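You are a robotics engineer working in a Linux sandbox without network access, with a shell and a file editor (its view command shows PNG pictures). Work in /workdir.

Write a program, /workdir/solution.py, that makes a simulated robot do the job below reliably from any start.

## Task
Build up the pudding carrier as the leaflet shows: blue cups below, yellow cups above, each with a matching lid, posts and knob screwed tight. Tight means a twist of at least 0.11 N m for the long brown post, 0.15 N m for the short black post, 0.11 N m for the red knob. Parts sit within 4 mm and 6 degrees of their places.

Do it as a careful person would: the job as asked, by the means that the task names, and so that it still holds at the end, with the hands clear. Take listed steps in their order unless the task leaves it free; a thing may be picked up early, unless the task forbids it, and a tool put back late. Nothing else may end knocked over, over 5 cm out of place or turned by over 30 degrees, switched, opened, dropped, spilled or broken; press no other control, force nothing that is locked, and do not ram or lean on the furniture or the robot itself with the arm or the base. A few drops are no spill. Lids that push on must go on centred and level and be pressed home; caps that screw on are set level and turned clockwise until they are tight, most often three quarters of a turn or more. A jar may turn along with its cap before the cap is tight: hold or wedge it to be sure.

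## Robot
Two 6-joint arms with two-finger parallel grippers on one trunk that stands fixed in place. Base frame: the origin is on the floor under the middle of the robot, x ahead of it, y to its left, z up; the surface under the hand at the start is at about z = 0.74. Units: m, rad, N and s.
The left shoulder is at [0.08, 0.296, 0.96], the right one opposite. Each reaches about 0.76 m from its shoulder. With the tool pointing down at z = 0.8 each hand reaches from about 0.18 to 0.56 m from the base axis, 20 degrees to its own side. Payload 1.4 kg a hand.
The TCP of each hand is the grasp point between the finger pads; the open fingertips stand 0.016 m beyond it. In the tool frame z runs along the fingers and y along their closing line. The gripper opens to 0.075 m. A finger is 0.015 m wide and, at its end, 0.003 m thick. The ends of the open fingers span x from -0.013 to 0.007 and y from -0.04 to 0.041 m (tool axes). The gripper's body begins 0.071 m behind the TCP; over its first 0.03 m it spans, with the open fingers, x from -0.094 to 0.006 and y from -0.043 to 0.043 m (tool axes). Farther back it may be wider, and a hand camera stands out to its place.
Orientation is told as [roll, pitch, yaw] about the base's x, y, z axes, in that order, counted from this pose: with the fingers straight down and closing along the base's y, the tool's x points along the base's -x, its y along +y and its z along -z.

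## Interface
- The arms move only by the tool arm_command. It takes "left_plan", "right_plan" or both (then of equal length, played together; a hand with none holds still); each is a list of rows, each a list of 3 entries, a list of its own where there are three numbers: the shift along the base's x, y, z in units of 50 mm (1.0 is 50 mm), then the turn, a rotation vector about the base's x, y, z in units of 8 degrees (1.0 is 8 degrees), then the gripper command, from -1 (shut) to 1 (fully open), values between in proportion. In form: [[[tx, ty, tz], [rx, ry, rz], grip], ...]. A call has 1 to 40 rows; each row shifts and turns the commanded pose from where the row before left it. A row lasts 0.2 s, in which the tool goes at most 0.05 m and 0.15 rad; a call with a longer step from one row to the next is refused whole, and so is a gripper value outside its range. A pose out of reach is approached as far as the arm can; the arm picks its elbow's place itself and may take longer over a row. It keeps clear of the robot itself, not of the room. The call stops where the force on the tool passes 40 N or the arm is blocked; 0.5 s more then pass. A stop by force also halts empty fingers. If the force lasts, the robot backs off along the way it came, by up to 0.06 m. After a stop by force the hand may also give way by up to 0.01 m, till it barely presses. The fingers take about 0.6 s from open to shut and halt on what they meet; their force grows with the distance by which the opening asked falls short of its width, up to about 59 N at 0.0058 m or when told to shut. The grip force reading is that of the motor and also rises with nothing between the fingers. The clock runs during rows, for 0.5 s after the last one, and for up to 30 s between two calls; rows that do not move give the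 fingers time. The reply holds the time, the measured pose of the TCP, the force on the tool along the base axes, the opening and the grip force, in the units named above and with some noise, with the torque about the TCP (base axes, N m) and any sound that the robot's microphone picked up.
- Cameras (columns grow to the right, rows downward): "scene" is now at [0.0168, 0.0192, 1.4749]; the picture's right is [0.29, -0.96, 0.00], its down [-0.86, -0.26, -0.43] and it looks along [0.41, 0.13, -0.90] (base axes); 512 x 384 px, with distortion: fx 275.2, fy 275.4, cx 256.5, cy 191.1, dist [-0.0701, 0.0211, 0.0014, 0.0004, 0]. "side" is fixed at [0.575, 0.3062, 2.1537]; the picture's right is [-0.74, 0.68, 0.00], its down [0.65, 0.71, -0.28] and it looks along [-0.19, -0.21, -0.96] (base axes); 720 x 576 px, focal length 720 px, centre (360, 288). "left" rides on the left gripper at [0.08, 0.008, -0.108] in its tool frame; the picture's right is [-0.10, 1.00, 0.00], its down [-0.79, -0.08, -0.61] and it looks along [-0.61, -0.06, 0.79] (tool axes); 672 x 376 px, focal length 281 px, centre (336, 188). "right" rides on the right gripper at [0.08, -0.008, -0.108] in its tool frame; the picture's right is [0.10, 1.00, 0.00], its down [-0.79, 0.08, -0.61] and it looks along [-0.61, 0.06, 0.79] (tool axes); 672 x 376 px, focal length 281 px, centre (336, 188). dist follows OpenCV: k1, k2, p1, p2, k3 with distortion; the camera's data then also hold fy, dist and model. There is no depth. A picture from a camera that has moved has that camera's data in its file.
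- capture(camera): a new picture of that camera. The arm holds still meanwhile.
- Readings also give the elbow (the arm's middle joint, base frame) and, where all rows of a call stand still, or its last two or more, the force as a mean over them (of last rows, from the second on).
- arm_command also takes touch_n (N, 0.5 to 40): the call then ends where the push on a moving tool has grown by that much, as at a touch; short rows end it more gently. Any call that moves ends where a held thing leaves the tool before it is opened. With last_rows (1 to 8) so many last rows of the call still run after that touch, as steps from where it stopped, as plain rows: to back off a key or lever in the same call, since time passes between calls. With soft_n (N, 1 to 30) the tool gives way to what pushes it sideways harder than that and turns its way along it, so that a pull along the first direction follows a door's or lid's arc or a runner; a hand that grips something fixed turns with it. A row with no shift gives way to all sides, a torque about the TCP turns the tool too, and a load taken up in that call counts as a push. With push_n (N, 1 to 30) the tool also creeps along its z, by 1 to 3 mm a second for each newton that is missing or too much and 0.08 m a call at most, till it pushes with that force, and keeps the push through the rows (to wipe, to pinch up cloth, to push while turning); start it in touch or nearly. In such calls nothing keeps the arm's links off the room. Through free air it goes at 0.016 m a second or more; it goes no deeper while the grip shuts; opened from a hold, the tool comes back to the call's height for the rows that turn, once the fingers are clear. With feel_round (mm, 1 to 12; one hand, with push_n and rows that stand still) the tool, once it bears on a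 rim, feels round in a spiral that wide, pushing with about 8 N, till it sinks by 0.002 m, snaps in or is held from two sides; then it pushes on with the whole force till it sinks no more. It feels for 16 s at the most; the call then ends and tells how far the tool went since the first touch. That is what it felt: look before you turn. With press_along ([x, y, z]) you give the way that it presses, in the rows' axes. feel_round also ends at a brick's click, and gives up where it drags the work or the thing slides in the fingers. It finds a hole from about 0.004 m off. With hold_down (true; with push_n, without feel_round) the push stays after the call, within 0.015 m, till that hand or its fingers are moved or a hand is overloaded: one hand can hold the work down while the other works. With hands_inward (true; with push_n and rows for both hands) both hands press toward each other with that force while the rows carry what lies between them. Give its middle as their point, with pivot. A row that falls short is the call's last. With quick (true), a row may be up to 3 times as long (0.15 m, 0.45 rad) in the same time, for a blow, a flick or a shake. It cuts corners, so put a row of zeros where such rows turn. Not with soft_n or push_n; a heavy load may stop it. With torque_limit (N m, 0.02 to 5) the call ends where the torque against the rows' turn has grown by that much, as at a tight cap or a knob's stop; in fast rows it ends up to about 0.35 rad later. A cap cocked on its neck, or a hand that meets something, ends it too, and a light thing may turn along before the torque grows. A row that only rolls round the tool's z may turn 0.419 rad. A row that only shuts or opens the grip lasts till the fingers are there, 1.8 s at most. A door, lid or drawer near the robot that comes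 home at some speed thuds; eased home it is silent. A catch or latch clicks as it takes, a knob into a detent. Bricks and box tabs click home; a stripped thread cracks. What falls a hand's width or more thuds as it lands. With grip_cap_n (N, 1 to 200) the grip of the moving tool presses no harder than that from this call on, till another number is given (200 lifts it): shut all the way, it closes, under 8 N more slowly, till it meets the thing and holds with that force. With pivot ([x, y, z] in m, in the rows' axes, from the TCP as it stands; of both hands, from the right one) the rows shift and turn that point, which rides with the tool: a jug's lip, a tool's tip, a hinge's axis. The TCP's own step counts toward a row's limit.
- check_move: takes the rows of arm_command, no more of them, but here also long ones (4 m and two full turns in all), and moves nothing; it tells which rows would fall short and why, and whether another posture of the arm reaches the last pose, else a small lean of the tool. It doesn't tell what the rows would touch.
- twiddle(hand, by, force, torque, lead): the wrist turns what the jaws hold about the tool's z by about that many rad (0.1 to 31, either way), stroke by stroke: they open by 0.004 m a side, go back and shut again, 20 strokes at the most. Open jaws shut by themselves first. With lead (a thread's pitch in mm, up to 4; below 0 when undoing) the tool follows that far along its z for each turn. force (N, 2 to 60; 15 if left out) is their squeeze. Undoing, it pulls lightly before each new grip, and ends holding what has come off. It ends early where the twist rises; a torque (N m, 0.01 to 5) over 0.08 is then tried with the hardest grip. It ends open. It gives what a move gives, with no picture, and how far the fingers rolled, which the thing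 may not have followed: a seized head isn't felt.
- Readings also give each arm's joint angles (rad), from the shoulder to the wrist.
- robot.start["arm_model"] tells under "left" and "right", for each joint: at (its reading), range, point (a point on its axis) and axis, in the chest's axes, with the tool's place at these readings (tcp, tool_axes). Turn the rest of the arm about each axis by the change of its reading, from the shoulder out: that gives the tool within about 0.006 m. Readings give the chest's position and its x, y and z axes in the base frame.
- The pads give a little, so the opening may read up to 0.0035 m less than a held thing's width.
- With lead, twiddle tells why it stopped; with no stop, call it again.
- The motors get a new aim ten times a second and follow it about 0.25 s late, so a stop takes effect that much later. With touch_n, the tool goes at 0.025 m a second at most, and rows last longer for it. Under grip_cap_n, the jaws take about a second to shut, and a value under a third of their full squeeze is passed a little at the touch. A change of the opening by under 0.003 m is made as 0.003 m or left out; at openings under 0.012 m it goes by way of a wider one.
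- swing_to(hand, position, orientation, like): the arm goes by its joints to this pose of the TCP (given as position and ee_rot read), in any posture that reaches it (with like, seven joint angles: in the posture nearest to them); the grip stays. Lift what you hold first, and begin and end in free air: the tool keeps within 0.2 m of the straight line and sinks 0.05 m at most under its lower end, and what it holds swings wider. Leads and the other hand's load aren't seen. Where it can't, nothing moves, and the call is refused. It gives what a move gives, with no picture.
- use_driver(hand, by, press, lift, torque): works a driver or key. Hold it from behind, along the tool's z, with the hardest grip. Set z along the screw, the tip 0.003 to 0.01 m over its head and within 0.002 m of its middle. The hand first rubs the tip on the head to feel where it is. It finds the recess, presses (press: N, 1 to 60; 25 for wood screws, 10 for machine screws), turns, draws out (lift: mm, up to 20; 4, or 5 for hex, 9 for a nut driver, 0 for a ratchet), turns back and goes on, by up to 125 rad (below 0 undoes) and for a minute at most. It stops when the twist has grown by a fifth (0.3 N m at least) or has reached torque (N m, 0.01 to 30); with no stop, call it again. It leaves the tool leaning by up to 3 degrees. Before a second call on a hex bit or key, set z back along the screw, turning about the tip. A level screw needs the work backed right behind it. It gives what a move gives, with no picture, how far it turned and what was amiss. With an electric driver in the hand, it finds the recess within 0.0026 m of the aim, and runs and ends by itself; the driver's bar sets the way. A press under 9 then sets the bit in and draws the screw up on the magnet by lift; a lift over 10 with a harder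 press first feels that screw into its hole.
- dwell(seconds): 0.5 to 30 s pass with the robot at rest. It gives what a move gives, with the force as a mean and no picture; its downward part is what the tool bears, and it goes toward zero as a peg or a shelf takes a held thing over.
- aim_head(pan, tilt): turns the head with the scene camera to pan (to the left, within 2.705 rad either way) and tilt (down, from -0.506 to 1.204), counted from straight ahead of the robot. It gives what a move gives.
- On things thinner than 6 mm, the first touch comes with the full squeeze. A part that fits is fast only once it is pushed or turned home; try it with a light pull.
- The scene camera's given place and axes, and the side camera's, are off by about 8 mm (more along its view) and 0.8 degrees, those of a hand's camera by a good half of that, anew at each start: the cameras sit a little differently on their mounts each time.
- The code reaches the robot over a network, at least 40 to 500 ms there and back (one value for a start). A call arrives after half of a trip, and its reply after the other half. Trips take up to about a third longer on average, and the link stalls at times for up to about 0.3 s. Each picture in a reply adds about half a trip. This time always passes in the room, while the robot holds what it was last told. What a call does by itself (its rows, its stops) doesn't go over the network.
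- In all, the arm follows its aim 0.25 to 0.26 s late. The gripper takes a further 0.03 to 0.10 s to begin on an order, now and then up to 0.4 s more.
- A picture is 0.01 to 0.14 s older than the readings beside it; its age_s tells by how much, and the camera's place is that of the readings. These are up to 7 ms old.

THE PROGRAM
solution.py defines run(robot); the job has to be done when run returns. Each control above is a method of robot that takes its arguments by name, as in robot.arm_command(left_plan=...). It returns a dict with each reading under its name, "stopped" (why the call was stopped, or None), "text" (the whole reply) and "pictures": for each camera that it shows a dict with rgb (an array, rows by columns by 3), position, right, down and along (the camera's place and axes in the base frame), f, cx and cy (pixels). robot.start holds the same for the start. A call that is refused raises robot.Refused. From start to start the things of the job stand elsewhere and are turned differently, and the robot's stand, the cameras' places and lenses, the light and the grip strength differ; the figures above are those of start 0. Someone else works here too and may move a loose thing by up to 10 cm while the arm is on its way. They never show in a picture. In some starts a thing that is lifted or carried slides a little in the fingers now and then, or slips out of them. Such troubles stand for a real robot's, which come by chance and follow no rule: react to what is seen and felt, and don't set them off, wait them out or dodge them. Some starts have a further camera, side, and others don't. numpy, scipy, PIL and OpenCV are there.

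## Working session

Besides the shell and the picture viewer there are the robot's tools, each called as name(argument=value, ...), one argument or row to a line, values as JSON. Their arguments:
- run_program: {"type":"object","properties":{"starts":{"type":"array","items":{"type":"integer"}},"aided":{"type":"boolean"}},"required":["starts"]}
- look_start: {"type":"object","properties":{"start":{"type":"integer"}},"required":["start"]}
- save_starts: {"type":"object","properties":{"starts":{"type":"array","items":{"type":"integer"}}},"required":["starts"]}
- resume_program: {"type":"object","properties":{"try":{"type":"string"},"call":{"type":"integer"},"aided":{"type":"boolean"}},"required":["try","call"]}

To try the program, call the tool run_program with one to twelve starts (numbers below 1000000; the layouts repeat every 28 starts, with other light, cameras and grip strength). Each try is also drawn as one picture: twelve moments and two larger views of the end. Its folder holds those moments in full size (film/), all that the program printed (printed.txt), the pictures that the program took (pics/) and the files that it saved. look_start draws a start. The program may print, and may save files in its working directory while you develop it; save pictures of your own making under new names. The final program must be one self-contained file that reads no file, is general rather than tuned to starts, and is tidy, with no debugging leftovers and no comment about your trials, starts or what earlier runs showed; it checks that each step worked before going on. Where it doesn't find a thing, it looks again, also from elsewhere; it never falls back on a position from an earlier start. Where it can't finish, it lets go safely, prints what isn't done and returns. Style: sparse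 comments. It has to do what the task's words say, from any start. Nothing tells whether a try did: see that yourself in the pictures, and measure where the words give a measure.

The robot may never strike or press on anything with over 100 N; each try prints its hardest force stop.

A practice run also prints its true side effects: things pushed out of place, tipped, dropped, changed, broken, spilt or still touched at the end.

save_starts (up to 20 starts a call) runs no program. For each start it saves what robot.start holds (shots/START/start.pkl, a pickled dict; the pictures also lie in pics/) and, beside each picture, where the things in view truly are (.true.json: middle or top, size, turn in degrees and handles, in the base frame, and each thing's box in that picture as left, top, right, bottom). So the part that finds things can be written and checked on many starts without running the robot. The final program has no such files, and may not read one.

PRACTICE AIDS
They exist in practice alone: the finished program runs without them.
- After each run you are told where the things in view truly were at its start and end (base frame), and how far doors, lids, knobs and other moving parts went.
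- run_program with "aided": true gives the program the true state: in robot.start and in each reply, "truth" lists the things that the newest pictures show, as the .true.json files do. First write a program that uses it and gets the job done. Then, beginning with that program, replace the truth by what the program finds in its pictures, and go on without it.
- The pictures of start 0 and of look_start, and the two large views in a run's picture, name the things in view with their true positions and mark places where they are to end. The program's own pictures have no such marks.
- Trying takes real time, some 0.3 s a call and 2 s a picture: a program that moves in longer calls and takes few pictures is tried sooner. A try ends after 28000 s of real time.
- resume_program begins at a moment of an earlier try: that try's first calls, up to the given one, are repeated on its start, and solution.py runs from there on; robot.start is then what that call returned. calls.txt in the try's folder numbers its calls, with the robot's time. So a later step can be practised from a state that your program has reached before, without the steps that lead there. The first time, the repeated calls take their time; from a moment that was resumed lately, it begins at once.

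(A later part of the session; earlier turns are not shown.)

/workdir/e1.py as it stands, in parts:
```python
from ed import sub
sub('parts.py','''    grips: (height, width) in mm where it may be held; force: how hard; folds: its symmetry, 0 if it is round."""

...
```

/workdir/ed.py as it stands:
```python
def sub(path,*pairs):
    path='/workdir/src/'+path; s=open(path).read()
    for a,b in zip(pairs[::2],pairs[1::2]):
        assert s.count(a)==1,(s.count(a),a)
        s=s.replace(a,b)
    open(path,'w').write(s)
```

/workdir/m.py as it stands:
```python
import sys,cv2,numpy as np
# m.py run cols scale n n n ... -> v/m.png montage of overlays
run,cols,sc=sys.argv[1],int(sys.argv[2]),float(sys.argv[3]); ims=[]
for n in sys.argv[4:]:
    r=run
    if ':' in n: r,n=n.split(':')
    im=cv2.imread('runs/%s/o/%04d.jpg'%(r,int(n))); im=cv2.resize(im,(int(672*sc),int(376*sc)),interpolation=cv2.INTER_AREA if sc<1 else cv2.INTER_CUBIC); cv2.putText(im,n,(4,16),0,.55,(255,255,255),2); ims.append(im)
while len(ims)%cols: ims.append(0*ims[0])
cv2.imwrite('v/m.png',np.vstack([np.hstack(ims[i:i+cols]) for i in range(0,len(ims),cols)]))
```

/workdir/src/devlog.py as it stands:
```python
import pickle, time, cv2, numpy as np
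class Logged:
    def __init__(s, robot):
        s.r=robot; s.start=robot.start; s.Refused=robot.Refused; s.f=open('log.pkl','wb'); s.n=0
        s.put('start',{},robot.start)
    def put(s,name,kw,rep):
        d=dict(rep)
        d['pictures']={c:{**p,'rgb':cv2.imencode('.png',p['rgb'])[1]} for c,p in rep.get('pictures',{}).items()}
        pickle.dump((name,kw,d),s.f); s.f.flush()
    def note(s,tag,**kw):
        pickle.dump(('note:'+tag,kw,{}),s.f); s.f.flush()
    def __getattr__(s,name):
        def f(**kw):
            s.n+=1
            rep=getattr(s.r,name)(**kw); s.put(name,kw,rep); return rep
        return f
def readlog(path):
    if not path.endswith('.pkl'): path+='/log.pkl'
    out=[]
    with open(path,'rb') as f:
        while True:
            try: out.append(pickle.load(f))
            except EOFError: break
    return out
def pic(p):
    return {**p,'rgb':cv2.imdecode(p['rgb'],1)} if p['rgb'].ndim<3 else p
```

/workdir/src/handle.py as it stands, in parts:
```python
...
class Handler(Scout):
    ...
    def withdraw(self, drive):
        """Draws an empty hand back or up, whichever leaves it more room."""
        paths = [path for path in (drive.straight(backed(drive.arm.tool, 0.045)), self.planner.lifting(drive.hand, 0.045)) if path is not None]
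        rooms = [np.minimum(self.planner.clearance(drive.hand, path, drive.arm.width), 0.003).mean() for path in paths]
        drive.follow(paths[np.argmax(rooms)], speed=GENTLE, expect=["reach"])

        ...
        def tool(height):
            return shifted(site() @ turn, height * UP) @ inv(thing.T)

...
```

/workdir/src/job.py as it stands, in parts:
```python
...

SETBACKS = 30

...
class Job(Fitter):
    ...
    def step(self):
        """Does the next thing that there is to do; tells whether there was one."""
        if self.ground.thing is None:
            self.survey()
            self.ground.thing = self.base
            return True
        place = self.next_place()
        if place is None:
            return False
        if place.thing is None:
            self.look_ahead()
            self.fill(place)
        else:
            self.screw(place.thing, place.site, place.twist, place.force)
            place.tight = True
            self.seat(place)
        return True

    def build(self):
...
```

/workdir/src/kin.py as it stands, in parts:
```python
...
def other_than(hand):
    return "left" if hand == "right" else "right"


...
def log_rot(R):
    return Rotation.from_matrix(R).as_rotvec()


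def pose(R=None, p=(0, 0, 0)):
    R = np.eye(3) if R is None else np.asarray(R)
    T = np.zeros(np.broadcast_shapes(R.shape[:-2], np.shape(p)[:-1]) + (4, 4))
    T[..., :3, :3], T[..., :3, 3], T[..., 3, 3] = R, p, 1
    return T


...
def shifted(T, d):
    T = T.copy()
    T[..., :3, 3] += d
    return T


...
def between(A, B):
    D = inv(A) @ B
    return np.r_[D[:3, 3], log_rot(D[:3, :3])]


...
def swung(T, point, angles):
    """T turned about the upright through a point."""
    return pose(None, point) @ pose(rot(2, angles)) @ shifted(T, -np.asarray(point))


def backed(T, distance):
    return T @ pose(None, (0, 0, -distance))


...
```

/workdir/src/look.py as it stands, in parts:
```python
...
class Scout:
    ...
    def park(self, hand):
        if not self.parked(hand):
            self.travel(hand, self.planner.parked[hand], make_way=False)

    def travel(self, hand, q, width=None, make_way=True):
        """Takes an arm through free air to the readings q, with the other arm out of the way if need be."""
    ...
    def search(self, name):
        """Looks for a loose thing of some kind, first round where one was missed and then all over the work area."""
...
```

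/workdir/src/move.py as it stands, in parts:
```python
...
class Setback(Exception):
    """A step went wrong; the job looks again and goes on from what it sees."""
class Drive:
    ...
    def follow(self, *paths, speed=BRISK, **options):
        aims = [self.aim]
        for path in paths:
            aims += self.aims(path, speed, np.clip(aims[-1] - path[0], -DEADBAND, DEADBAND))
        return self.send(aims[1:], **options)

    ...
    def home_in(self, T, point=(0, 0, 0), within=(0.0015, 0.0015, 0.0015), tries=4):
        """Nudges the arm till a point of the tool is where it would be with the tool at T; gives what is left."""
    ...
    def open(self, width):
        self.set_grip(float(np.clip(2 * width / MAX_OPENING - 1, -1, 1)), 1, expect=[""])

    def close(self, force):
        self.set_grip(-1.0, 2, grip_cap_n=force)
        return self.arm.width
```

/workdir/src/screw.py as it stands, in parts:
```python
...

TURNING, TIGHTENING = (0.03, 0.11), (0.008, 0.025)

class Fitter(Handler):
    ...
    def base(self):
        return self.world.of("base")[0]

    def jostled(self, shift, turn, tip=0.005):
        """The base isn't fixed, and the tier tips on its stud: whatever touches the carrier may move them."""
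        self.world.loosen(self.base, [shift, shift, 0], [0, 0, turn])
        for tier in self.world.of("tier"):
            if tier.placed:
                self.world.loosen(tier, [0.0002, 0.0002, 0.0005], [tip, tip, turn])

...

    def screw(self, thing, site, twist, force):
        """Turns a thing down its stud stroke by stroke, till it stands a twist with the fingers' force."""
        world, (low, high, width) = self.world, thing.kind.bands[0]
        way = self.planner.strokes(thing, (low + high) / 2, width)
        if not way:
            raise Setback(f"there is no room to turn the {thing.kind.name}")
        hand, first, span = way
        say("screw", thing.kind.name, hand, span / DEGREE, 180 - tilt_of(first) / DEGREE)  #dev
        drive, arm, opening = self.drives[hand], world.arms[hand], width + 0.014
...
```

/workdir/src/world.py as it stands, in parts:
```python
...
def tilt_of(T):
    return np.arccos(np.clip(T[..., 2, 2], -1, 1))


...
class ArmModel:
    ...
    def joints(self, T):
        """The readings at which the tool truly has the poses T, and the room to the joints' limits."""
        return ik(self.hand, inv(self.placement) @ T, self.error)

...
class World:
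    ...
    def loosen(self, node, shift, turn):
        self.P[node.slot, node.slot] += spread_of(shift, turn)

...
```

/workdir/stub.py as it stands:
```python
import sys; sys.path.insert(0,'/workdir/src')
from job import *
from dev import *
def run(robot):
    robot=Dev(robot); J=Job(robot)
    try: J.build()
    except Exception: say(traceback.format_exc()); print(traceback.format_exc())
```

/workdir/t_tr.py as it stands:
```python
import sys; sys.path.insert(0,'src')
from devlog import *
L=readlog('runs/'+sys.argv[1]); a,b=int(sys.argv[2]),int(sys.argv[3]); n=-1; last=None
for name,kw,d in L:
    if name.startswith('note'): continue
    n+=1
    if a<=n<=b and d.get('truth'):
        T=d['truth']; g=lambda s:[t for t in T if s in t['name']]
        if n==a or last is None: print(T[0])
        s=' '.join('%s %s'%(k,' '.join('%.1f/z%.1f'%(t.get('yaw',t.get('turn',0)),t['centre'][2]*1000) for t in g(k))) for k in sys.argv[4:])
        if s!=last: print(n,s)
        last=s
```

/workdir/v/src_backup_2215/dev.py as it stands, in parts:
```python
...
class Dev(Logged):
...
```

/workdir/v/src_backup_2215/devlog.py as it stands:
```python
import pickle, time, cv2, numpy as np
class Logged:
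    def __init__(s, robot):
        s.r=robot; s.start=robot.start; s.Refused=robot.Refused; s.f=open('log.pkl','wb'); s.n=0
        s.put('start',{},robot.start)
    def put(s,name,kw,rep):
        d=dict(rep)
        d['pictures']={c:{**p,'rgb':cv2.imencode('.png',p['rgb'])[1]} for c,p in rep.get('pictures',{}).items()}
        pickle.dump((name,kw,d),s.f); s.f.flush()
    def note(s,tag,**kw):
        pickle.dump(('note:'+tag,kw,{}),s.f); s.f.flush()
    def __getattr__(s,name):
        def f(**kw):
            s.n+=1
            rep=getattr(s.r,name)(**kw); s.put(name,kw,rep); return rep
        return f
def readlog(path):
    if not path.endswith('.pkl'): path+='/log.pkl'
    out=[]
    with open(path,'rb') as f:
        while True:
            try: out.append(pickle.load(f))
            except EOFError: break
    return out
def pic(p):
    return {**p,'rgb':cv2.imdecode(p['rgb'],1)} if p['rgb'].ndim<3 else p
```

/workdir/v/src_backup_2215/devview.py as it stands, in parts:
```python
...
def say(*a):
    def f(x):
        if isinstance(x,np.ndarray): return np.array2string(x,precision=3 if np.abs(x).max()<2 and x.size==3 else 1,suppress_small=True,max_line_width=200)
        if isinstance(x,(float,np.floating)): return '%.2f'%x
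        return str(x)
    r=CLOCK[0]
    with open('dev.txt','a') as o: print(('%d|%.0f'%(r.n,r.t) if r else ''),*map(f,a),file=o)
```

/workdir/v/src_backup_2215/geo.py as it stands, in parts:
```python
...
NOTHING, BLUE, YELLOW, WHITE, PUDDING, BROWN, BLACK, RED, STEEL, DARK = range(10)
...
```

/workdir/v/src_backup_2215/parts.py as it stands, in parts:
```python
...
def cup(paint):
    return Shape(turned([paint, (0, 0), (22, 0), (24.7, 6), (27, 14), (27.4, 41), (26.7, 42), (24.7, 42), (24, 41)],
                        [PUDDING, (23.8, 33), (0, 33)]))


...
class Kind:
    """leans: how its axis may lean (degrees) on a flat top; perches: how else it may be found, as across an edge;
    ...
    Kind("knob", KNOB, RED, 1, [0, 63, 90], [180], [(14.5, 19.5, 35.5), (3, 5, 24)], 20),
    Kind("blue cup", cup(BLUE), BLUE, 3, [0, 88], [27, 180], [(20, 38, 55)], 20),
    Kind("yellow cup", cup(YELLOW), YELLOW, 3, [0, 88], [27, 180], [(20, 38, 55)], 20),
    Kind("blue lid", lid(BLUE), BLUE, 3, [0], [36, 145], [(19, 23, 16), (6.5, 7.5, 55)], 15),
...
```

```bash
cd /workdir; ls runs/017_start2/o | sed 's/.jpg//' | awk '$1>183 && $1<246' | tr '\n' ' '; sed -n '/^183|/,/^246|/p' runs/017_start2/dev.txt | grep "in hand" | cut -c1-150; python3 - <<'E'
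import sys; sys.path.insert(0,'/workdir/src')
from devlog import *
L=[x for x in readlog('/workdir/runs/017_start2') if not x[0].startswith('note')]
for n in list(range(186,198))+list(range(228,244)):
    a,b,d=L[n]; h='left' if n<200 else 'right'
    print(n,a,d.get(h+'_grip_width'),d.get(h+'_grip_force'),d.get(h+'_position'),[(t['centre'],t['tilt'],t['size']) for t in d.get('truth',[]) if 'blue pud' in t['name'] and (t['centre'][0]>.58 or t['centre'][2]>.8)])
E
python3 m.py 017_start2 2 1 187 189 193 196
```

```text
0187 0189 0193 0196 0200 0202 0208 0210 0212 0221 0224 0226 0233 0235 0237 0242 0244 193|372   in hand True 0.83 [  15.7   -0.3   -6.8 -221.2 -758.8  498.4] [ 0.9  0.9  0.9 43.7 40.   4. ]
208|392   in hand True 0.58 [   17.8    -0.8    23.9 -1810.6 -1809.9   652.4] [ 0.5  0.8  0.6  7.7 12.5  7.8]
210|395   in hand True 0.75 [   17.8    -1.1    24.  -1810.5 -1804.8   643.7] [0.4 0.7 0.6 5.6 8.8 7.7]
212|397   in hand True 0.73 [   17.8    -1.2    24.  -1810.6 -1803.3   641.6] [0.4 0.6 0.5 4.9 7.5 7.7]
233|430   in hand True 0.92 [   41.1     1.5    32.6   349.  -2076.2  -147.6] [ 0.8  0.6  0.6  9.8 13.9  7.6]
235|434   in hand False 0.92 [   41.      1.4    32.6   348.9 -2076.2  -147.5] [ 0.8  0.6  0.6  9.8 13.8  7.5]
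237|435   in hand False 0.92 [   41.      1.4    32.6   348.9 -2076.3  -147.4] [ 0.8  0.6  0.6  9.8 13.8  7.5]
186 arm_command 0.0726 0.0 [0.6671, 0.0524, 0.8096] [([0.712, 0.03, 0.767], 88, [0.055, 0.055, 0.042])]
187 capture None None None [([0.712, 0.03, 0.767], 88, [0.055, 0.055, 0.042])]
188 arm_command 0.0726 0.2 [0.6943, 0.0357, 0.7962] [([0.712, 0.03, 0.767], 88, [0.055, 0.055, 0.042])]
189 capture None None None [([0.712, 0.03, 0.767], 88, [0.055, 0.055, 0.042])]
190 arm_command 0.0726 0.1 [0.7072, 0.0257, 0.7833] [([0.712, 0.03, 0.767], 88, [0.055, 0.055, 0.042])]
191 arm_command 0.0548 16.2 [0.7056, 0.0251, 0.7796] [([0.712, 0.029, 0.767], 89, [0.055, 0.055, 0.042])]
192 arm_command 0.0548 15.9 [0.6954, 0.0292, 0.7962] [([0.701, 0.033, 0.782], 91, [0.055, 0.055, 0.042])]
193 capture None None None [([0.701, 0.033, 0.782], 91, [0.055, 0.055, 0.042])]
194 arm_command 0.0429 0.1 [0.6846, 0.0296, 0.8774] [([0.753, -0.092, 0.761], 0, [0.055, 0.055, 0.042])]
195 arm_command 0.0218 0.1 [0.6847, 0.0299, 0.8779] [([0.753, -0.092, 0.761], 0, [0.055, 0.055, 0.042])]
196 capture None None None [([0.753, -0.092, 0.761], 0, [0.055, 0.055, 0.042])]
197 arm_command 0.0398 0.1 [0.6849, 0.0298, 0.8786] [([0.753, -0.092, 0.761], 0, [0.055, 0.055, 0.042])]
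228 arm_command 0.0724 0.0 [0.746, -0.0917, 0.7815] [([0.753, -0.092, 0.761], 0, [0.055, 0.055, 0.042])]
229 arm_command 0.0724 0.1 [0.7485, -0.0912, 0.78] [([0.753, -0.092, 0.761], 0, [0.055, 0.055, 0.042])]
230 arm_command 0.0724 0.0 [0.7434, -0.0929, 0.7751] [([0.753, -0.092, 0.761], 0, [0.055, 0.055, 0.042])]
231 arm_command 0.0546 16.9 [0.7481, -0.0922, 0.7888] [([0.753, -0.091, 0.761], 0, [0.055, 0.055, 0.042])]
232 arm_command 0.0546 16.2 [0.7367, -0.0953, 0.7981] [([0.739, -0.095, 0.768], 4, [0.055, 0.055, 0.042])]
233 capture None None None [([0.739, -0.095, 0.768], 4, [0.055, 0.055, 0.042])]
234 arm_command 0.0541 16.5 [0.4386, -0.1627, 0.8153] []
235 capture None None None []
236 arm_command 0.0541 16.6 [0.4419, -0.1622, 0.8029] []
237 capture None None None []
238 arm_command 0.0539 16.6 [0.45, -0.1592, 0.8045] []
239 arm_command 0.0539 16.9 [0.4527, -0.1573, 0.8046] []
240 arm_command 0.0719 0.0 [0.4472, -0.1599, 0.7961] []
241 arm_command 0.0719 0.1 [0.4111, -0.1732, 0.8197] []
242 capture None None None []
243 arm_command 0.0719 0.1 [0.411, -0.1734, 0.8196] []
```

View /workdir/v/m.png

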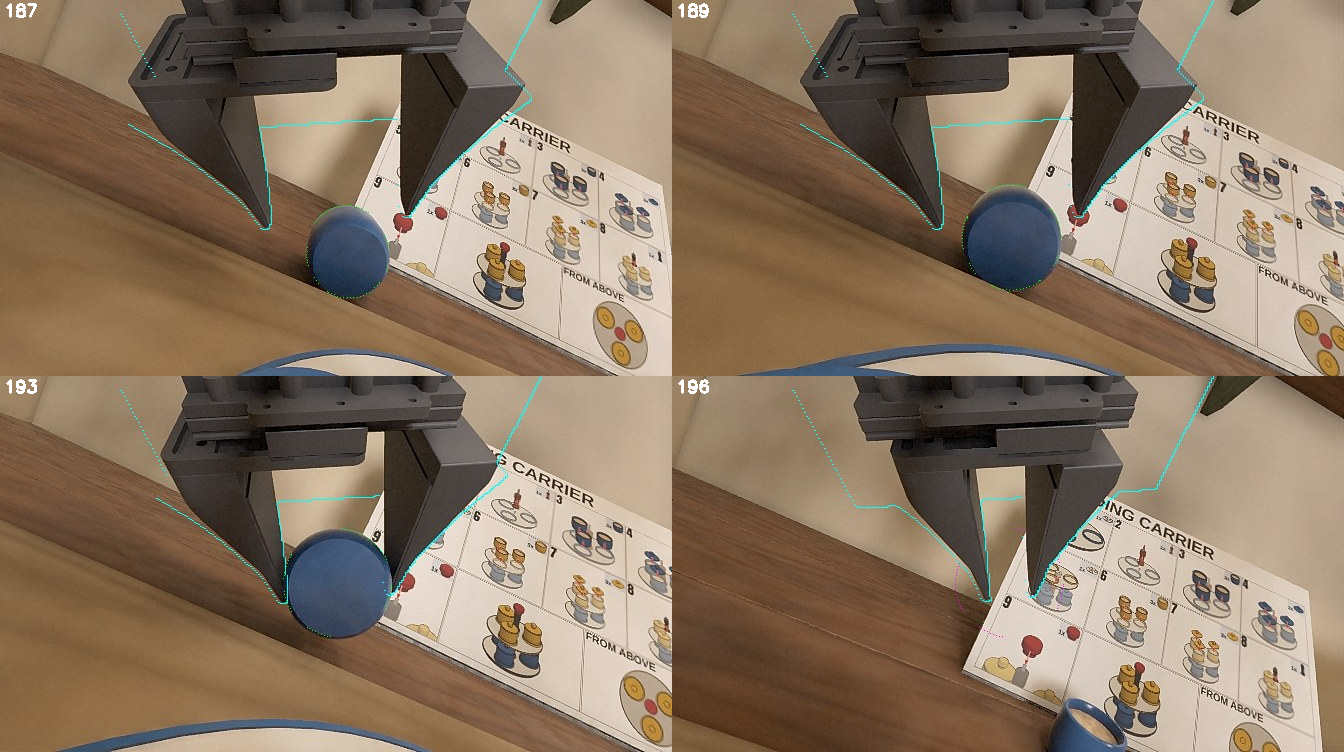

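```bash
cd /workdir; python3 - <<'E'
from ed import sub
s=open('src/screw.py').read(); a=s.index('    def screw(self')
s=s[:a]+'''    def screw(self, thing, twist, force):
        """Turns a thing down its stud stroke by stroke, till it stands a twist."""
        strokes = Strokes(self, thing)
        for _ in range(45):
            if strokes.make(0, strokes.span, TURNING, force / 2, SNUG) and self.tighten(strokes, twist, force):
                self.withdraw(strokes.drive)
                return
        raise Setback(f"the {thing.kind.name} doesn't come tight")

    def tighten(self, strokes, twist, force):
        return all(strokes.make(strokes.span / 2 - 0.2, 0.4, TIGHTENING, force, twist) for _ in range(2))


class Strokes:
    """One hand's strokes round an upright part on the carrier; angles count clockwise."""

    def __init__(self, fitter, thing):
        (low, high, self.width), self.fitter, self.thing = thing.kind.bands[0], fitter, thing
        way = fitter.planner.strokes(thing, (low + high) / 2, self.width)
        if not way:
            raise Setback(f"there is no room to turn the {thing.kind.name}")
        hand, first, self.span = way
        say("screw", thing.kind.name, hand, self.span / DEGREE, 180 - tilt_of(first) / DEGREE)  #dev
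        self.first, self.drive, self.opening = shifted(first, -thing.pose[:3, 3]), fitter.drives[hand], self.width + 0.014
        self.turned = 0  #dev
        fitter.park(other_than(hand))
        fitter.travel(hand, self.drive.arm.joints(backed(self.tools(0), STAND_OFF))[0], self.opening)
        fitter.look(hand)
        self.drive.go(self.tools(0))

    def tools(self, angles):
        return shifted(swung(self.first, (0, 0, 0), -np.asarray(angles)), self.thing.pose[:3, 3])

    @property
    def angle(self):
        return self.span / 2 - log_rot(self.drive.arm.tool[:3, :3] @ self.tools(self.span / 2)[:3, :3].T)[2]

    def swing(self, end, speed, drift=0.0, **options):
        T = shifted(self.tools(np.linspace(self.angle, end, 30)), np.linspace(0, 1, 30)[:, None] * drift)
        return self.drive.follow(self.drive.arm.joints(T)[0], speed=speed, **options)

    def look(self):
        self.fitter.look(self.drive.hand, [t for t in self.fitter.world.things if t.placed or t is self.fitter.base])

    def make(self, start, angle, speed, force, limit):
        """One stroke, which also eases the base back to where it stood; tells whether the torque passed the limit."""
        fitter, drive = self.fitter, self.drive
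        if abs(self.angle - start) > 0.04:
            self.swing(start, BRISK)
        self.look()
        drive.home_in(self.tools(start), within=(0.0015, 0.0015, 0.002), tries=3)
        if abs(drive.close(force) - self.width) > 0.005:
            raise Setback(f"the grip missed the {self.thing.kind.name}")
        homeward = np.clip((fitter.planner.home - fitter.base.pose[:3, 3]) * (1, 1, 0), -0.002, 0.002) * (speed is TURNING)
        stopped = self.swing(start + angle, speed, homeward, torque_limit=limit, touching=True, expect=[""])
        reached, reply = self.angle - start, drive.reply  #dev
        drive.open(self.opening)
        fitter.jostled(0.0015, 0.03)
        fitter.world.loosen(self.thing, [0.0002, 0.0002, 0.0004], [0.003, 0.003, 0])
        self.look()
        self.turned += reached; fitter.robot.stroke(fitter, self, limit, reached, stopped, reply)  #dev
        return bool(stopped) and "torque" in stopped
'''
s=s.replace('TURNING, TIGHTENING = (0.03, 0.11), (0.008, 0.025)','TURNING, TIGHTENING, SNUG = (0.03, 0.11), (0.008, 0.025), 0.06')
open('src/screw.py','w').write(s)
sub('job.py','self.screw(place.thing, place.site, place.twist, place.force)','self.screw(place.thing, place.twist, place.force)')
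sub('parts.py','''[(20, 38, 55)], 20),
    Kind("yellow cup", cup(YELLOW), YELLOW, 3, [0, 88], [27, 180], [(20, 38, 55)], 20),''','''[(20, 38, 55)], 30),
    Kind("yellow cup", cup(YELLOW), YELLOW, 3, [0, 88], [27, 180], [(20, 38, 55)], 30),''')
open('src/dev.py','a').write('''    def yaws(s):
        return [next((int(t['yaw']) for t in s.truth or [] if k in t['name']),None) for k in ('long','tier','short','knob')]
    def stroke(s,J,S,limit,reached,stopped,reply):
        h=S.drive.hand; b=J.base.pose; tier=[t for t in J.world.of('tier') if t.placed]
        say('  stroke %.2f %5.1f %4.0f %s Tz %.2f F %.0f'%(limit,reached/DEGREE,S.turned/DEGREE,'trip' if stopped and 'torque' in stopped else stopped,reply[h+'_torque'][2],reply[h+'_grip_force']),s.yaws(),'z %.1f'%(S.thing.T[2,3]*1000),'base',(b[:2,3]-J.planner.home[:2])*1000,'%.1f'%(np.arctan2(b[1,0],b[0,0])/DEGREE),*['tier %.1f'%((between(b,t.pose)[5]/DEGREE+60)%120-60) for t in tier])
''')
E
cat > solution.py <<'E'
import sys; sys.path.insert(0,'/workdir/src')
from job import *
from dev import *
def tighten(J,S,twist,force):
    robot=J.robot; name=S.thing.kind.name
    below=lambda: np.arctan2(J.base.pose[1,0],J.base.pose[0,0])/DEGREE if name=='long post' else robot.yaws()[1]
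    b0=below()
    for limit in (.07,.10,.13,.16,.19,.22,.26,.3):
        for k in range(2):
            if S.make(S.span/2-.2,.3,TIGHTENING,50,limit): break
            if limit<.08: return False
            if (b0-below()+180)%360-180>3.5: return True
        if (b0-below()+180)%360-180>3.5: return True
    return True
Job.tighten=tighten
def run(robot):
    robot=Dev(robot); J=Job(robot)
    try: J.build()
    except Exception: say(traceback.format_exc()); print(traceback.format_exc())
E
sed -i 's/^SETBACKS = 30/SETBACKS = 8/' src/job.py; python3 -c "import solution"
```

```text
(no output)
```

run_program(
  starts=[0,18,15,6,9,12,20,25],
  aided=true,
)

```text
start 0: the program ran to its end; ended at 514 s after 278 calls; force stops 0; side effects: none; picture: runs/019_start0/film.png
truly, at the start (base frame, m): upper tier middle [0.457, -0.136, 0.764], turned -91.0 degrees; blue pudding cup middle [0.459, 0.25, 0.775], turned -90.0 degrees; blue cup lid middle [0.34, 0.452, 0.767], turned -143.0 degrees; blue pudding cup middle [0.359, 0.337, 0.775], turned -90.0 degrees; blue cup lid middle [0.529, 0.104, 0.763], turned 137.0 degrees; blue pudding cup middle [0.227, 0.008, 0.775], turned 8.0 degrees; blue cup lid middle [0.252, -0.07, 0.767], turned 91.0 degrees; yellow pudding cup middle [0.459, 0.337, 0.775], turned -90.0 degrees; yellow cup lid middle [0.249, 0.265, 0.767], turned -151.0 degrees; yellow pudding cup middle [0.475, 0.437, 0.775], turned 58.0 degrees; yellow cup lid middle [0.23, 0.449, 0.767], turned 139.0 degrees; yellow pudding cup middle [0.35, 0.259, 0.775], turned -56.0 degrees; yellow cup lid middle [0.28, -0.268, 0.767], turned 152.0 degrees; long brown post middle [0.236, 0.167, 0.767], turned 9.0 degrees; short black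 post middle [0.319, -0.168, 0.766], turned 94.0 degrees; red knob middle [0.334, -0.027, 0.767], turned 175.0 degrees
truly, at the end (base frame, m): upper tier middle [0.457, -0.136, 0.764], turned -91.0 degrees; blue pudding cup middle [0.402, 0.055, 0.788], turned -122.0 degrees; blue cup lid middle [0.414, 0.147, 0.816], turned -164.0 degrees; blue pudding cup middle [0.325, 0.112, 0.788], turned 98.0 degrees; blue cup lid middle [0.53, 0.104, 0.762], turned 140.0 degrees; blue pudding cup middle [0.413, 0.147, 0.788], turned 16.0 degrees; blue cup lid middle [0.402, 0.055, 0.816], turned 57.0 degrees; yellow pudding cup middle [0.459, 0.337, 0.775], turned -90.0 degrees; yellow cup lid middle [0.249, 0.265, 0.767], turned -151.0 degrees; yellow pudding cup middle [0.475, 0.437, 0.775], turned 58.0 degrees; yellow cup lid middle [0.23, 0.449, 0.767], turned 139.0 degrees; yellow pudding cup middle [0.35, 0.259, 0.775], turned -56.0 degrees; yellow cup lid middle [0.28, -0.268, 0.767], turned 152.0 degrees; long brown post middle [0.381, 0.104, 0.819], turned -89.0 degrees; short black post middle [0.319, -0.168, 0.766], turned 94.0 degrees; red knob middle [0.334, -0.027, 0.767], turned 175.0 degrees
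Setback: the blue lid can't be gripped where it lies
Setback: the blue lid can't be gripped where it lies
Setback: the blue lid can't be gripped where it lies
Setback: the blue lid can't be gripped where it lies
Setback: the blue lid can't be gripped where it lies
Setback: the blue lid can't be gripped where it lies
Setback: the blue lid can't be gripped where it lies
Setback: the blue lid can't be gripped where it lies

start 18: the program ran to its end; ended at 1506 s after 897 calls; force stops 0; side effects: none; picture: runs/019_start18/film.png
truly, at the start (base frame, m): upper tier middle [0.519, -0.185, 0.764], turned -90.0 degrees; blue pudding cup middle [0.636, 0.125, 0.769], turned 171.0 degrees; blue cup lid middle [0.444, 0.417, 0.767], turned -175.0 degrees; blue pudding cup middle [0.638, 0.388, 0.768], turned -100.0 degrees; blue cup lid middle [0.446, 0.283, 0.767], turned 42.0 degrees; blue pudding cup middle [0.379, -0.114, 0.775], turned 6.0 degrees; blue cup lid middle [0.488, -0.321, 0.767], turned 160.0 degrees; yellow pudding cup middle [0.538, 0.327, 0.775], turned -60.0 degrees; yellow cup lid middle [0.313, 0.276, 0.767], turned 20.0 degrees; yellow pudding cup middle [0.552, 0.448, 0.769], turned -8.0 degrees; yellow cup lid middle [0.357, 0.395, 0.767], turned 95.0 degrees; yellow pudding cup middle [0.459, 0.2, 0.775], turned -90.0 degrees; yellow cup lid middle [0.379, -0.283, 0.767], turned 141.0 degrees; long brown post middle [0.332, 0.119, 0.767], turned 22.0 degrees; short black post middle [0.353, -0.188, 0.766], turned 29.0 degrees; red knob middle [0.339, -0.01, 0.767], turned -90.0 degrees
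truly, at the end (base frame, m): upper tier middle [0.48, 0.055, 0.849], turned -103.0 degrees; blue pudding cup middle [0.426, 0.062, 0.788], turned 159.0 degrees; blue cup lid middle [0.426, 0.063, 0.816], turned 108.0 degrees; blue pudding cup middle [0.499, 0.005, 0.788], turned -66.0 degrees; blue cup lid middle [0.499, 0.006, 0.816], turned 88.0 degrees; blue pudding cup middle [0.512, 0.099, 0.788], turned 63.0 degrees; blue cup lid middle [0.511, 0.098, 0.816], turned 131.0 degrees; yellow pudding cup middle [0.515, 0.093, 0.863], turned -4.0 degrees; yellow cup lid middle [0.429, 0.065, 0.891], turned -43.0 degrees; yellow pudding cup middle [0.428, 0.066, 0.863], turned -102.0 degrees; yellow cup lid middle [0.516, 0.091, 0.891], turned 141.0 degrees; yellow pudding cup middle [0.495, 0.005, 0.863], turned -76.0 degrees; yellow cup lid middle [0.496, 0.005, 0.891], turned -112.0 degrees; long brown post middle [0.48, 0.055, 0.819], turned 122.0 degrees; short black post middle [0.48, 0.055, 0.897], turned -170.0 degrees; red knob middle [0.48, 0.055, 0.937], turned -88.0 degrees
Setback: the left arm can't reach that far
Setback: the left arm stopped: left hand out of reach, approached as far as the arm can
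Setback: the left arm can't reach that far
Setback: the grip missed the short post
Setback: the left arm can't reach that far

start 15: the program ran to its end; ended at 698 s after 441 calls; force stops 0; side effects: none; picture: runs/019_start15/film.png
truly, at the start (base frame, m): upper tier middle [0.469, -0.185, 0.764], turned -90.0 degrees; blue pudding cup middle [0.526, 0.193, 0.775], turned -170.0 degrees; blue cup lid middle [0.341, 0.38, 0.767], turned 117.0 degrees; blue pudding cup middle [0.446, 0.285, 0.775], turned -155.0 degrees; blue cup lid middle [0.264, 0.144, 0.767], turned -29.0 degrees; blue pudding cup middle [0.391, -0.326, 0.775], turned 13.0 degrees; blue cup lid middle [0.309, -0.187, 0.767], turned -90.0 degrees; yellow pudding cup middle [0.563, 0.12, 0.775], turned 94.0 degrees; yellow cup lid middle [0.309, 0.287, 0.767], turned -90.0 degrees; yellow pudding cup middle [0.563, 0.356, 0.775], turned -20.0 degrees; yellow cup lid middle [0.251, 0.404, 0.767], turned 49.0 degrees; yellow pudding cup middle [0.409, 0.2, 0.775], turned -90.0 degrees; yellow cup lid middle [0.24, -0.262, 0.763], turned -81.0 degrees; long brown post middle [0.58, 0.234, 0.764], turned -76.0 degrees; short black post middle [0.289, 0.05, 0.792], turned -90.0 degrees; red knob middle [0.277, -0.046, 0.767], turned -143.0 degrees
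truly, at the end (base frame, m): upper tier middle [0.43, 0.057, 0.852], turned -94.0 degrees; blue pudding cup middle [0.451, 0.008, 0.788], turned -101.0 degrees; blue cup lid middle [0.46, 0.101, 0.816], turned 92.0 degrees; blue pudding cup middle [0.375, 0.062, 0.788], turned 65.0 degrees; blue cup lid middle [0.387, 0.046, 0.822], turned -180.0 degrees; blue pudding cup middle [0.46, 0.101, 0.788], turned -72.0 degrees; blue cup lid middle [0.451, 0.008, 0.816], turned 5.0 degrees; yellow pudding cup middle [0.563, 0.12, 0.775], turned 94.0 degrees; yellow cup lid middle [0.309, 0.287, 0.767], turned -90.0 degrees; yellow pudding cup middle [0.563, 0.356, 0.775], turned -20.0 degrees; yellow cup lid middle [0.251, 0.404, 0.767], turned 49.0 degrees; yellow pudding cup middle [0.409, 0.2, 0.775], turned -90.0 degrees; yellow cup lid middle [0.238, -0.262, 0.762], turned -81.0 degrees; long brown post middle [0.43, 0.056, 0.822], turned 153.0 degrees; short black post middle [0.289, 0.05, 0.792], turned -90.0 degrees; red knob middle [0.277, -0.046, 0.767], turned -143.0 degrees
Setback: the blue cup can't be set down as it is held
Setback: the blue lid doesn't sit in its place
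Setback: the blue lid doesn't sit in its place
Setback: the tier doesn't sit in its place
Setback: the tier doesn't sit in its place
Setback: the tier doesn't sit in its place
Setback: the tier doesn't sit in its place
Setback: the tier doesn't sit in its place

start 6: the program ran to its end; ended at 1082 s after 599 calls; force stops 0; side effects: none; picture: runs/019_start6/film.png
truly, at the start (base frame, m): upper tier middle [0.519, -0.185, 0.764], turned -90.0 degrees; blue pudding cup middle [0.347, 0.245, 0.775], turned 7.0 degrees; blue cup lid middle [0.474, 0.394, 0.767], turned 158.0 degrees; blue pudding cup middle [0.585, 0.332, 0.775], turned 155.0 degrees; blue cup lid middle [0.499, 0.278, 0.767], turned -95.0 degrees; blue pudding cup middle [0.328, -0.159, 0.775], turned -178.0 degrees; blue cup lid middle [0.372, -0.289, 0.767], turned 47.0 degrees; yellow pudding cup middle [0.659, 0.111, 0.767], turned 104.0 degrees; yellow cup lid middle [0.376, 0.324, 0.767], turned -14.0 degrees; yellow pudding cup middle [0.568, 0.426, 0.775], turned 114.0 degrees; yellow cup lid middle [0.351, 0.425, 0.767], turned 7.0 degrees; yellow pudding cup middle [0.459, 0.2, 0.775], turned -90.0 degrees; yellow cup lid middle [0.469, -0.325, 0.767], turned 162.0 degrees; long brown post middle [0.272, 0.179, 0.757], turned 132.0 degrees; short black post middle [0.598, -0.038, 0.766], turned -118.0 degrees; red knob middle [0.356, 0.121, 0.767], turned -82.0 degrees
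truly, at the end (base frame, m): upper tier middle [0.479, 0.056, 0.849], turned -98.0 degrees; blue pudding cup middle [0.5, 0.007, 0.788], turned 67.0 degrees; blue cup lid middle [0.426, 0.062, 0.816], turned 86.0 degrees; blue pudding cup middle [0.427, 0.061, 0.788], turned 63.0 degrees; blue cup lid middle [0.51, 0.099, 0.816], turned -27.0 degrees; blue pudding cup middle [0.51, 0.1, 0.788], turned -61.0 degrees; blue cup lid middle [0.501, 0.007, 0.816], turned 164.0 degrees; yellow pudding cup middle [0.428, 0.062, 0.863], turned -144.0 degrees; yellow cup lid middle [0.429, 0.062, 0.891], turned -44.0 degrees; yellow pudding cup middle [0.499, 0.007, 0.863], turned 69.0 degrees; yellow cup lid middle [0.511, 0.097, 0.891], turned -105.0 degrees; yellow pudding cup middle [0.512, 0.097, 0.863], turned -27.0 degrees; yellow cup lid middle [0.499, 0.006, 0.891], turned -74.0 degrees; long brown post middle [0.48, 0.056, 0.819], turned -36.0 degrees; short black post middle [0.457, 0.104, 0.854], turned 38.0 degrees; red knob middle [0.356, 0.122, 0.767], turned -82.0 degrees
Setback: the grip missed the short post
Setback: the grip missed the short post
Setback: the left arm stopped: left hand out of reach, approached as far as the arm can
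Setback: the grip missed the short post
Setback: the grip missed the short post
Setback: the left arm stopped: left hand out of reach, approached as far as the arm can
Setback: the grip missed the short post
Setback: the grip missed the short post

start 9: the program ran to its end; ended at 1617 s after 869 calls; force stops 0; side effects: none; picture: runs/019_start9/film.png
truly, at the start (base frame, m): upper tier middle [0.525, -0.409, 0.764], turned 119.0 degrees; blue pudding cup middle [0.566, 0.136, 0.775], turned 136.0 degrees; blue cup lid middle [0.435, 0.243, 0.767], turned 176.0 degrees; blue pudding cup middle [0.459, 0.137, 0.775], turned -90.0 degrees; blue cup lid middle [0.317, -0.022, 0.767], turned 1.0 degrees; blue pudding cup middle [0.442, -0.237, 0.775], turned 156.0 degrees; blue cup lid middle [0.346, -0.335, 0.767], turned -79.0 degrees; yellow pudding cup middle [0.527, 0.253, 0.775], turned 90.0 degrees; yellow cup lid middle [0.316, 0.126, 0.767], turned 41.0 degrees; yellow pudding cup middle [0.636, 0.233, 0.769], turned -126.0 degrees; yellow cup lid middle [0.287, 0.273, 0.762], turned -13.0 degrees; yellow pudding cup middle [0.466, 0.06, 0.775], turned 103.0 degrees; yellow cup lid middle [0.312, -0.438, 0.767], turned 176.0 degrees; long brown post middle [0.332, -0.089, 0.767], turned 153.0 degrees; short black post middle [0.362, -0.154, 0.766], turned 36.0 degrees; red knob middle [0.303, -0.162, 0.767], turned 163.0 degrees
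truly, at the end (base frame, m): upper tier middle [0.475, -0.097, 0.849], turned 143.0 degrees; blue pudding cup middle [0.421, -0.09, 0.788], turned 175.0 degrees; blue cup lid middle [0.505, -0.055, 0.816], turned -135.0 degrees; blue pudding cup middle [0.497, -0.147, 0.788], turned -66.0 degrees; blue cup lid middle [0.497, -0.147, 0.816], turned -30.0 degrees; blue pudding cup middle [0.505, -0.053, 0.788], turned -89.0 degrees; blue cup lid middle [0.42, -0.091, 0.816], turned -39.0 degrees; yellow pudding cup middle [0.506, -0.054, 0.863], turned 36.0 degrees; yellow cup lid middle [0.497, -0.145, 0.891], turned 43.0 degrees; yellow pudding cup middle [0.424, -0.09, 0.863], turned -175.0 degrees; yellow cup lid middle [0.425, -0.089, 0.891], turned -118.0 degrees; yellow pudding cup middle [0.496, -0.146, 0.863], turned 51.0 degrees; yellow cup lid middle [0.506, -0.055, 0.891], turned -51.0 degrees; long brown post middle [0.476, -0.097, 0.819], turned -142.0 degrees; short black post middle [0.476, -0.097, 0.897], turned 110.0 degrees; red knob middle [0.476, -0.097, 0.936], turned -129.0 degrees
Setback: the grip missed the knob
Setback: the right arm stopped: right hand out of reach, approached as far as the arm can

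start 12: the program ran to its end; ended at 1789 s after 884 calls; force stops 0; side effects: none; picture: runs/019_start12/film.png
truly, at the start (base frame, m): upper tier middle [0.449, -0.395, 0.764], turned 90.0 degrees; blue pudding cup middle [0.505, -0.255, 0.775], turned -164.0 degrees; blue cup lid middle [0.433, 0.239, 0.767], turned -121.0 degrees; blue pudding cup middle [0.409, 0.137, 0.775], turned -90.0 degrees; blue cup lid middle [0.257, -0.023, 0.767], turned 13.0 degrees; blue pudding cup middle [0.269, -0.251, 0.775], turned -164.0 degrees; blue cup lid middle [0.309, -0.337, 0.767], turned -90.0 degrees; yellow pudding cup middle [0.527, 0.164, 0.775], turned 39.0 degrees; yellow cup lid middle [0.289, 0.143, 0.767], turned -79.0 degrees; yellow pudding cup middle [0.539, 0.273, 0.775], turned -104.0 degrees; yellow cup lid middle [0.305, 0.279, 0.767], turned 148.0 degrees; yellow pudding cup middle [0.409, 0.05, 0.775], turned -90.0 degrees; yellow cup lid middle [0.309, -0.424, 0.767], turned -90.0 degrees; long brown post middle [0.563, -0.098, 0.766], turned -123.0 degrees; short black post middle [0.257, -0.431, 0.766], turned 13.0 degrees; red knob middle [0.298, -0.095, 0.767], turned 45.0 degrees
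truly, at the end (base frame, m): upper tier middle [0.427, -0.097, 0.849], turned 148.0 degrees; blue pudding cup middle [0.371, -0.094, 0.788], turned -33.0 degrees; blue cup lid middle [0.455, -0.052, 0.816], turned -121.0 degrees; blue pudding cup middle [0.451, -0.144, 0.788], turned -174.0 degrees; blue cup lid middle [0.452, -0.144, 0.816], turned 31.0 degrees; blue pudding cup middle [0.455, -0.052, 0.788], turned 172.0 degrees; blue cup lid middle [0.37, -0.095, 0.816], turned -24.0 degrees; yellow pudding cup middle [0.454, -0.052, 0.863], turned 127.0 degrees; yellow cup lid middle [0.375, -0.095, 0.891], turned -12.0 degrees; yellow pudding cup middle [0.374, -0.096, 0.863], turned -50.0 degrees; yellow cup lid middle [0.451, -0.142, 0.891], turned -66.0 degrees; yellow pudding cup middle [0.451, -0.143, 0.863], turned -83.0 degrees; yellow cup lid middle [0.455, -0.051, 0.891], turned 73.0 degrees; long brown post middle [0.426, -0.097, 0.819], turned -134.0 degrees; short black post middle [0.426, -0.097, 0.897], turned -15.0 degrees; red knob middle [0.426, -0.097, 0.936], turned 122.0 degrees

start 20: the program ran to its end; ended at 1658 s after 858 calls; force stops 0; side effects: none; picture: runs/019_start20/film.png
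truly, at the start (base frame, m): upper tier middle [0.523, -0.373, 0.764], turned -20.0 degrees; blue pudding cup middle [0.609, 0.049, 0.775], turned 154.0 degrees; blue cup lid middle [0.387, 0.145, 0.767], turned -89.0 degrees; blue pudding cup middle [0.502, 0.051, 0.775], turned 175.0 degrees; blue cup lid middle [0.43, 0.034, 0.767], turned -85.0 degrees; blue pudding cup middle [0.327, -0.233, 0.775], turned -50.0 degrees; blue cup lid middle [0.359, -0.337, 0.767], turned -90.0 degrees; yellow pudding cup middle [0.546, 0.155, 0.775], turned 17.0 degrees; yellow cup lid middle [0.301, 0.143, 0.767], turned 176.0 degrees; yellow pudding cup middle [0.605, 0.298, 0.769], turned 51.0 degrees; yellow cup lid middle [0.417, 0.247, 0.767], turned -38.0 degrees; yellow pudding cup middle [0.332, -0.09, 0.775], turned 68.0 degrees; yellow cup lid middle [0.332, -0.461, 0.767], turned 156.0 degrees; long brown post middle [0.341, -0.002, 0.767], turned 63.0 degrees; short black post middle [0.283, -0.347, 0.758], turned 132.0 degrees; red knob middle [0.5, -0.222, 0.767], turned 12.0 degrees
truly, at the end (base frame, m): upper tier middle [0.475, -0.096, 0.849], turned 129.0 degrees; blue pudding cup middle [0.42, -0.093, 0.788], turned 151.0 degrees; blue cup lid middle [0.506, -0.051, 0.816], turned -118.0 degrees; blue pudding cup middle [0.505, -0.051, 0.788], turned 50.0 degrees; blue cup lid middle [0.497, -0.146, 0.816], turned 95.0 degrees; blue pudding cup middle [0.496, -0.145, 0.788], turned -70.0 degrees; blue cup lid middle [0.42, -0.093, 0.816], turned -30.0 degrees; yellow pudding cup middle [0.426, -0.076, 0.863], turned 167.0 degrees; yellow cup lid middle [0.426, -0.076, 0.891], turned -75.0 degrees; yellow pudding cup middle [0.515, -0.063, 0.863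], turned 171.0 degrees; yellow cup lid middle [0.514, -0.063, 0.891], turned -129.0 degrees; yellow pudding cup middle [0.481, -0.149, 0.863], turned -38.0 degrees; yellow cup lid middle [0.48, -0.152, 0.894], turned 169.0 degrees; long brown post middle [0.474, -0.097, 0.819], turned -83.0 degrees; short black post middle [0.474, -0.097, 0.897], turned -165.0 degrees; red knob middle [0.474, -0.097, 0.938], turned 154.0 degrees
Setback: the right arm stopped: stopped in row 6 (right hand): the held thing left the tool; the commanded pose is now the measured one
Setback: the grip missed the short post

start 25: the program ran to its end; ended at 944 s after 494 calls; force stops 0; side effects: none; picture: runs/019_start25/film.png
truly, at the start (base frame, m): upper tier middle [0.427, -0.218, 0.764], turned -116.0 degrees; blue pudding cup middle [0.508, 0.141, 0.775], turned -172.0 degrees; blue cup lid middle [0.337, 0.352, 0.767], turned -105.0 degrees; blue pudding cup middle [0.561, 0.006, 0.767], turned 92.0 degrees; blue cup lid middle [0.259, 0.15, 0.767], turned -90.0 degrees; blue pudding cup middle [0.24, -0.397, 0.769], turned -127.0 degrees; blue cup lid middle [0.259, -0.237, 0.767], turned -90.0 degrees; yellow pudding cup middle [0.503, 0.221, 0.775], turned 179.0 degrees; yellow cup lid middle [0.259, 0.237, 0.767], turned -90.0 degrees; yellow pudding cup middle [0.466, 0.351, 0.775], turned -58.0 degrees; yellow cup lid middle [0.238, 0.365, 0.767], turned 76.0 degrees; yellow pudding cup middle [0.181, -0.132, 0.769], turned -2.0 degrees; yellow cup lid middle [0.368, -0.391, 0.762], turned -11.0 degrees; long brown post middle [0.235, 0.085, 0.767], turned -90.0 degrees; short black post middle [0.239, 0.0, 0.792], turned -90.0 degrees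; red knob middle [0.202, -0.049, 0.767], turned -105.0 degrees
truly, at the end (base frame, m): upper tier middle [0.384, 0.005, 0.85], turned 140.0 degrees; blue pudding cup middle [0.416, 0.049, 0.788], turned 134.0 degrees; blue cup lid middle [0.415, 0.048, 0.816], turned -139.0 degrees; blue pudding cup middle [0.405, -0.043, 0.788], turned -178.0 degrees; blue cup lid middle [0.33, 0.013, 0.816], turned -157.0 degrees; blue pudding cup middle [0.329, 0.014, 0.788], turned -64.0 degrees; blue cup lid middle [0.405, -0.044, 0.816], turned -132.0 degrees; yellow pudding cup middle [0.402, -0.045, 0.863], turned 144.0 degrees; yellow cup lid middle [0.259, 0.237, 0.767], turned -90.0 degrees; yellow pudding cup middle [0.419, 0.048, 0.862], turned -26.0 degrees; yellow cup lid middle [0.238, 0.365, 0.767], turned 76.0 degrees; yellow pudding cup middle [0.18, -0.132, 0.768], turned -2.0 degrees; yellow cup lid middle [0.368, -0.392, 0.761], turned -10.0 degrees; long brown post middle [0.383, 0.006, 0.819], turned 110.0 degrees; short black post middle [0.239, 0.0, 0.792], turned -90.0 degrees; red knob middle [0.282, -0.129, 0.767], turned -41.0 degrees
Setback: the left arm stopped: stopped in row 12 (left hand): the held thing left the tool; the commanded pose is now the measured one
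Setback: the left arm stopped: stopped in row 5 (left hand): the held thing left the tool; the commanded pose is now the measured one
Setback: no yellow cup is to be seen
Setback: the yellow lid can't be gripped where it lies
Setback: the yellow lid can't be gripped where it lies
Setback: the yellow lid can't be gripped where it lies
Setback: the yellow lid can't be gripped where it lies
Setback: the yellow lid can't be gripped where it lies
```

```bash
cd /workdir
cat > t_tq.py <<'E'
import sys,re,glob
for f in sorted(glob.glob('runs/%s_*/dev.txt'%sys.argv[1])):
    cur=None; out=[]
    def flush():
        if cur and len(out)>2: print(f[9:-8],cur,' '.join(out))
    for l in open(f):
        m=re.search(r'screw (\w+) (?:post )?(\w+) (\d+).\d+ (\d+)',l)
        if m: flush(); cur='%s %s s%s'%(m[1],m[2][0],m[4]); out=[]; k={'long':0,'short':2,'knob':3}[m[1]]; ref=None; continue
        m=re.search(r'stroke (\S+) +(\S+) +(\S+) (\S+).* \[([-\w]+), ([-\w]+), ([-\w]+), ([-\w]+)\].*\] (\S+)',l)
        if m:
            lim=float(m[1]); y=[0 if x=='None' else int(x) for x in m.groups()[4:8]]
            below=float(m[9]) if k==0 else y[0] if k==2 else y[2]
            if lim==.06:
                out=[]; ref=(y[k]-below,below,y[0],float(m[9]))
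            else:
                w=lambda a:(a+180)%360-180
                out.append('%02.0f%s%.0f'%(lim*100,':' if m[4]=='trip' else '~',w(ref[0]-y[k]+below))+('(%.0f)'%w(ref[1]-below) if abs(w(ref[1]-below))>1.2 else '')+('L%.0f'%w(ref[2]-y[0]) if k==3 and abs(w(ref[2]-y[0]))>1 else ''))
    flush()
E
python3 t_tq.py 019 | sort -k2,2 -s
```

```text
start12 knob r s0 07:0(2) 10:0(3) 13:3(9)L3 16:4(9)L3 19~9(18)L8
start18 knob l s30 07:3 10~20 10~37 13~54 13~71 16~87 16~104 19~121 19~138 22~155 22~171 26~-172 26~-155 30~-139 30~-122
start20 knob r s15 07:7 10~25 10~43 13~60 13~77 16~94 16~110 19~127 19~145 22~162 22~-180 26~-164 26~-147 30~-130 30~-113
start9 knob r s15 07:2 10:3 13:10 16:10 19:11 22:19 26:19 30:19(2)
start0 long l s0 07:8 10:9 13:9 16:11 19:16(2) 22:17(7)
start12 long r s0 07:4 10:8 13~24 13~41 16~57 16~73 19~89 19~105(2) 22~122(2) 22~137(3) 26~154(4)
start15 long l s0 07:3 10~18(1) 10:21(3) 13~38(3) 13~54(4)
start18 long l s10 07:14 10:14(3) 13:15(3) 16:16(5)
start20 long r s0 07:2 10~18 10~34 13~50(2) 13~66(3) 16~83(3) 16~99(4)
start25 long l s0 07:1 10:6 13:5(2) 16:8(2) 19:16(6)
start6 long l s10 07:0 10:4(2) 13:5(3) 16:7(3) 19:10(3) 22:20(6)
start9 long r s0 07:1 10:6 13:6 16:6 19:17 22:18(5)
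start12 short r s0 07:5(2) 10~22(2) 10~38(3) 13~50(7)
start18 short l s45 07:3 10:4 13:6 16:9 19:14 22:24(4)
start20 short r s5 07:1 10:2 13:3(2) 16~11(10)
start9 short r s5 07:1 10:5 13:17 16:18 19:20 22:20 26:24 30:32
```

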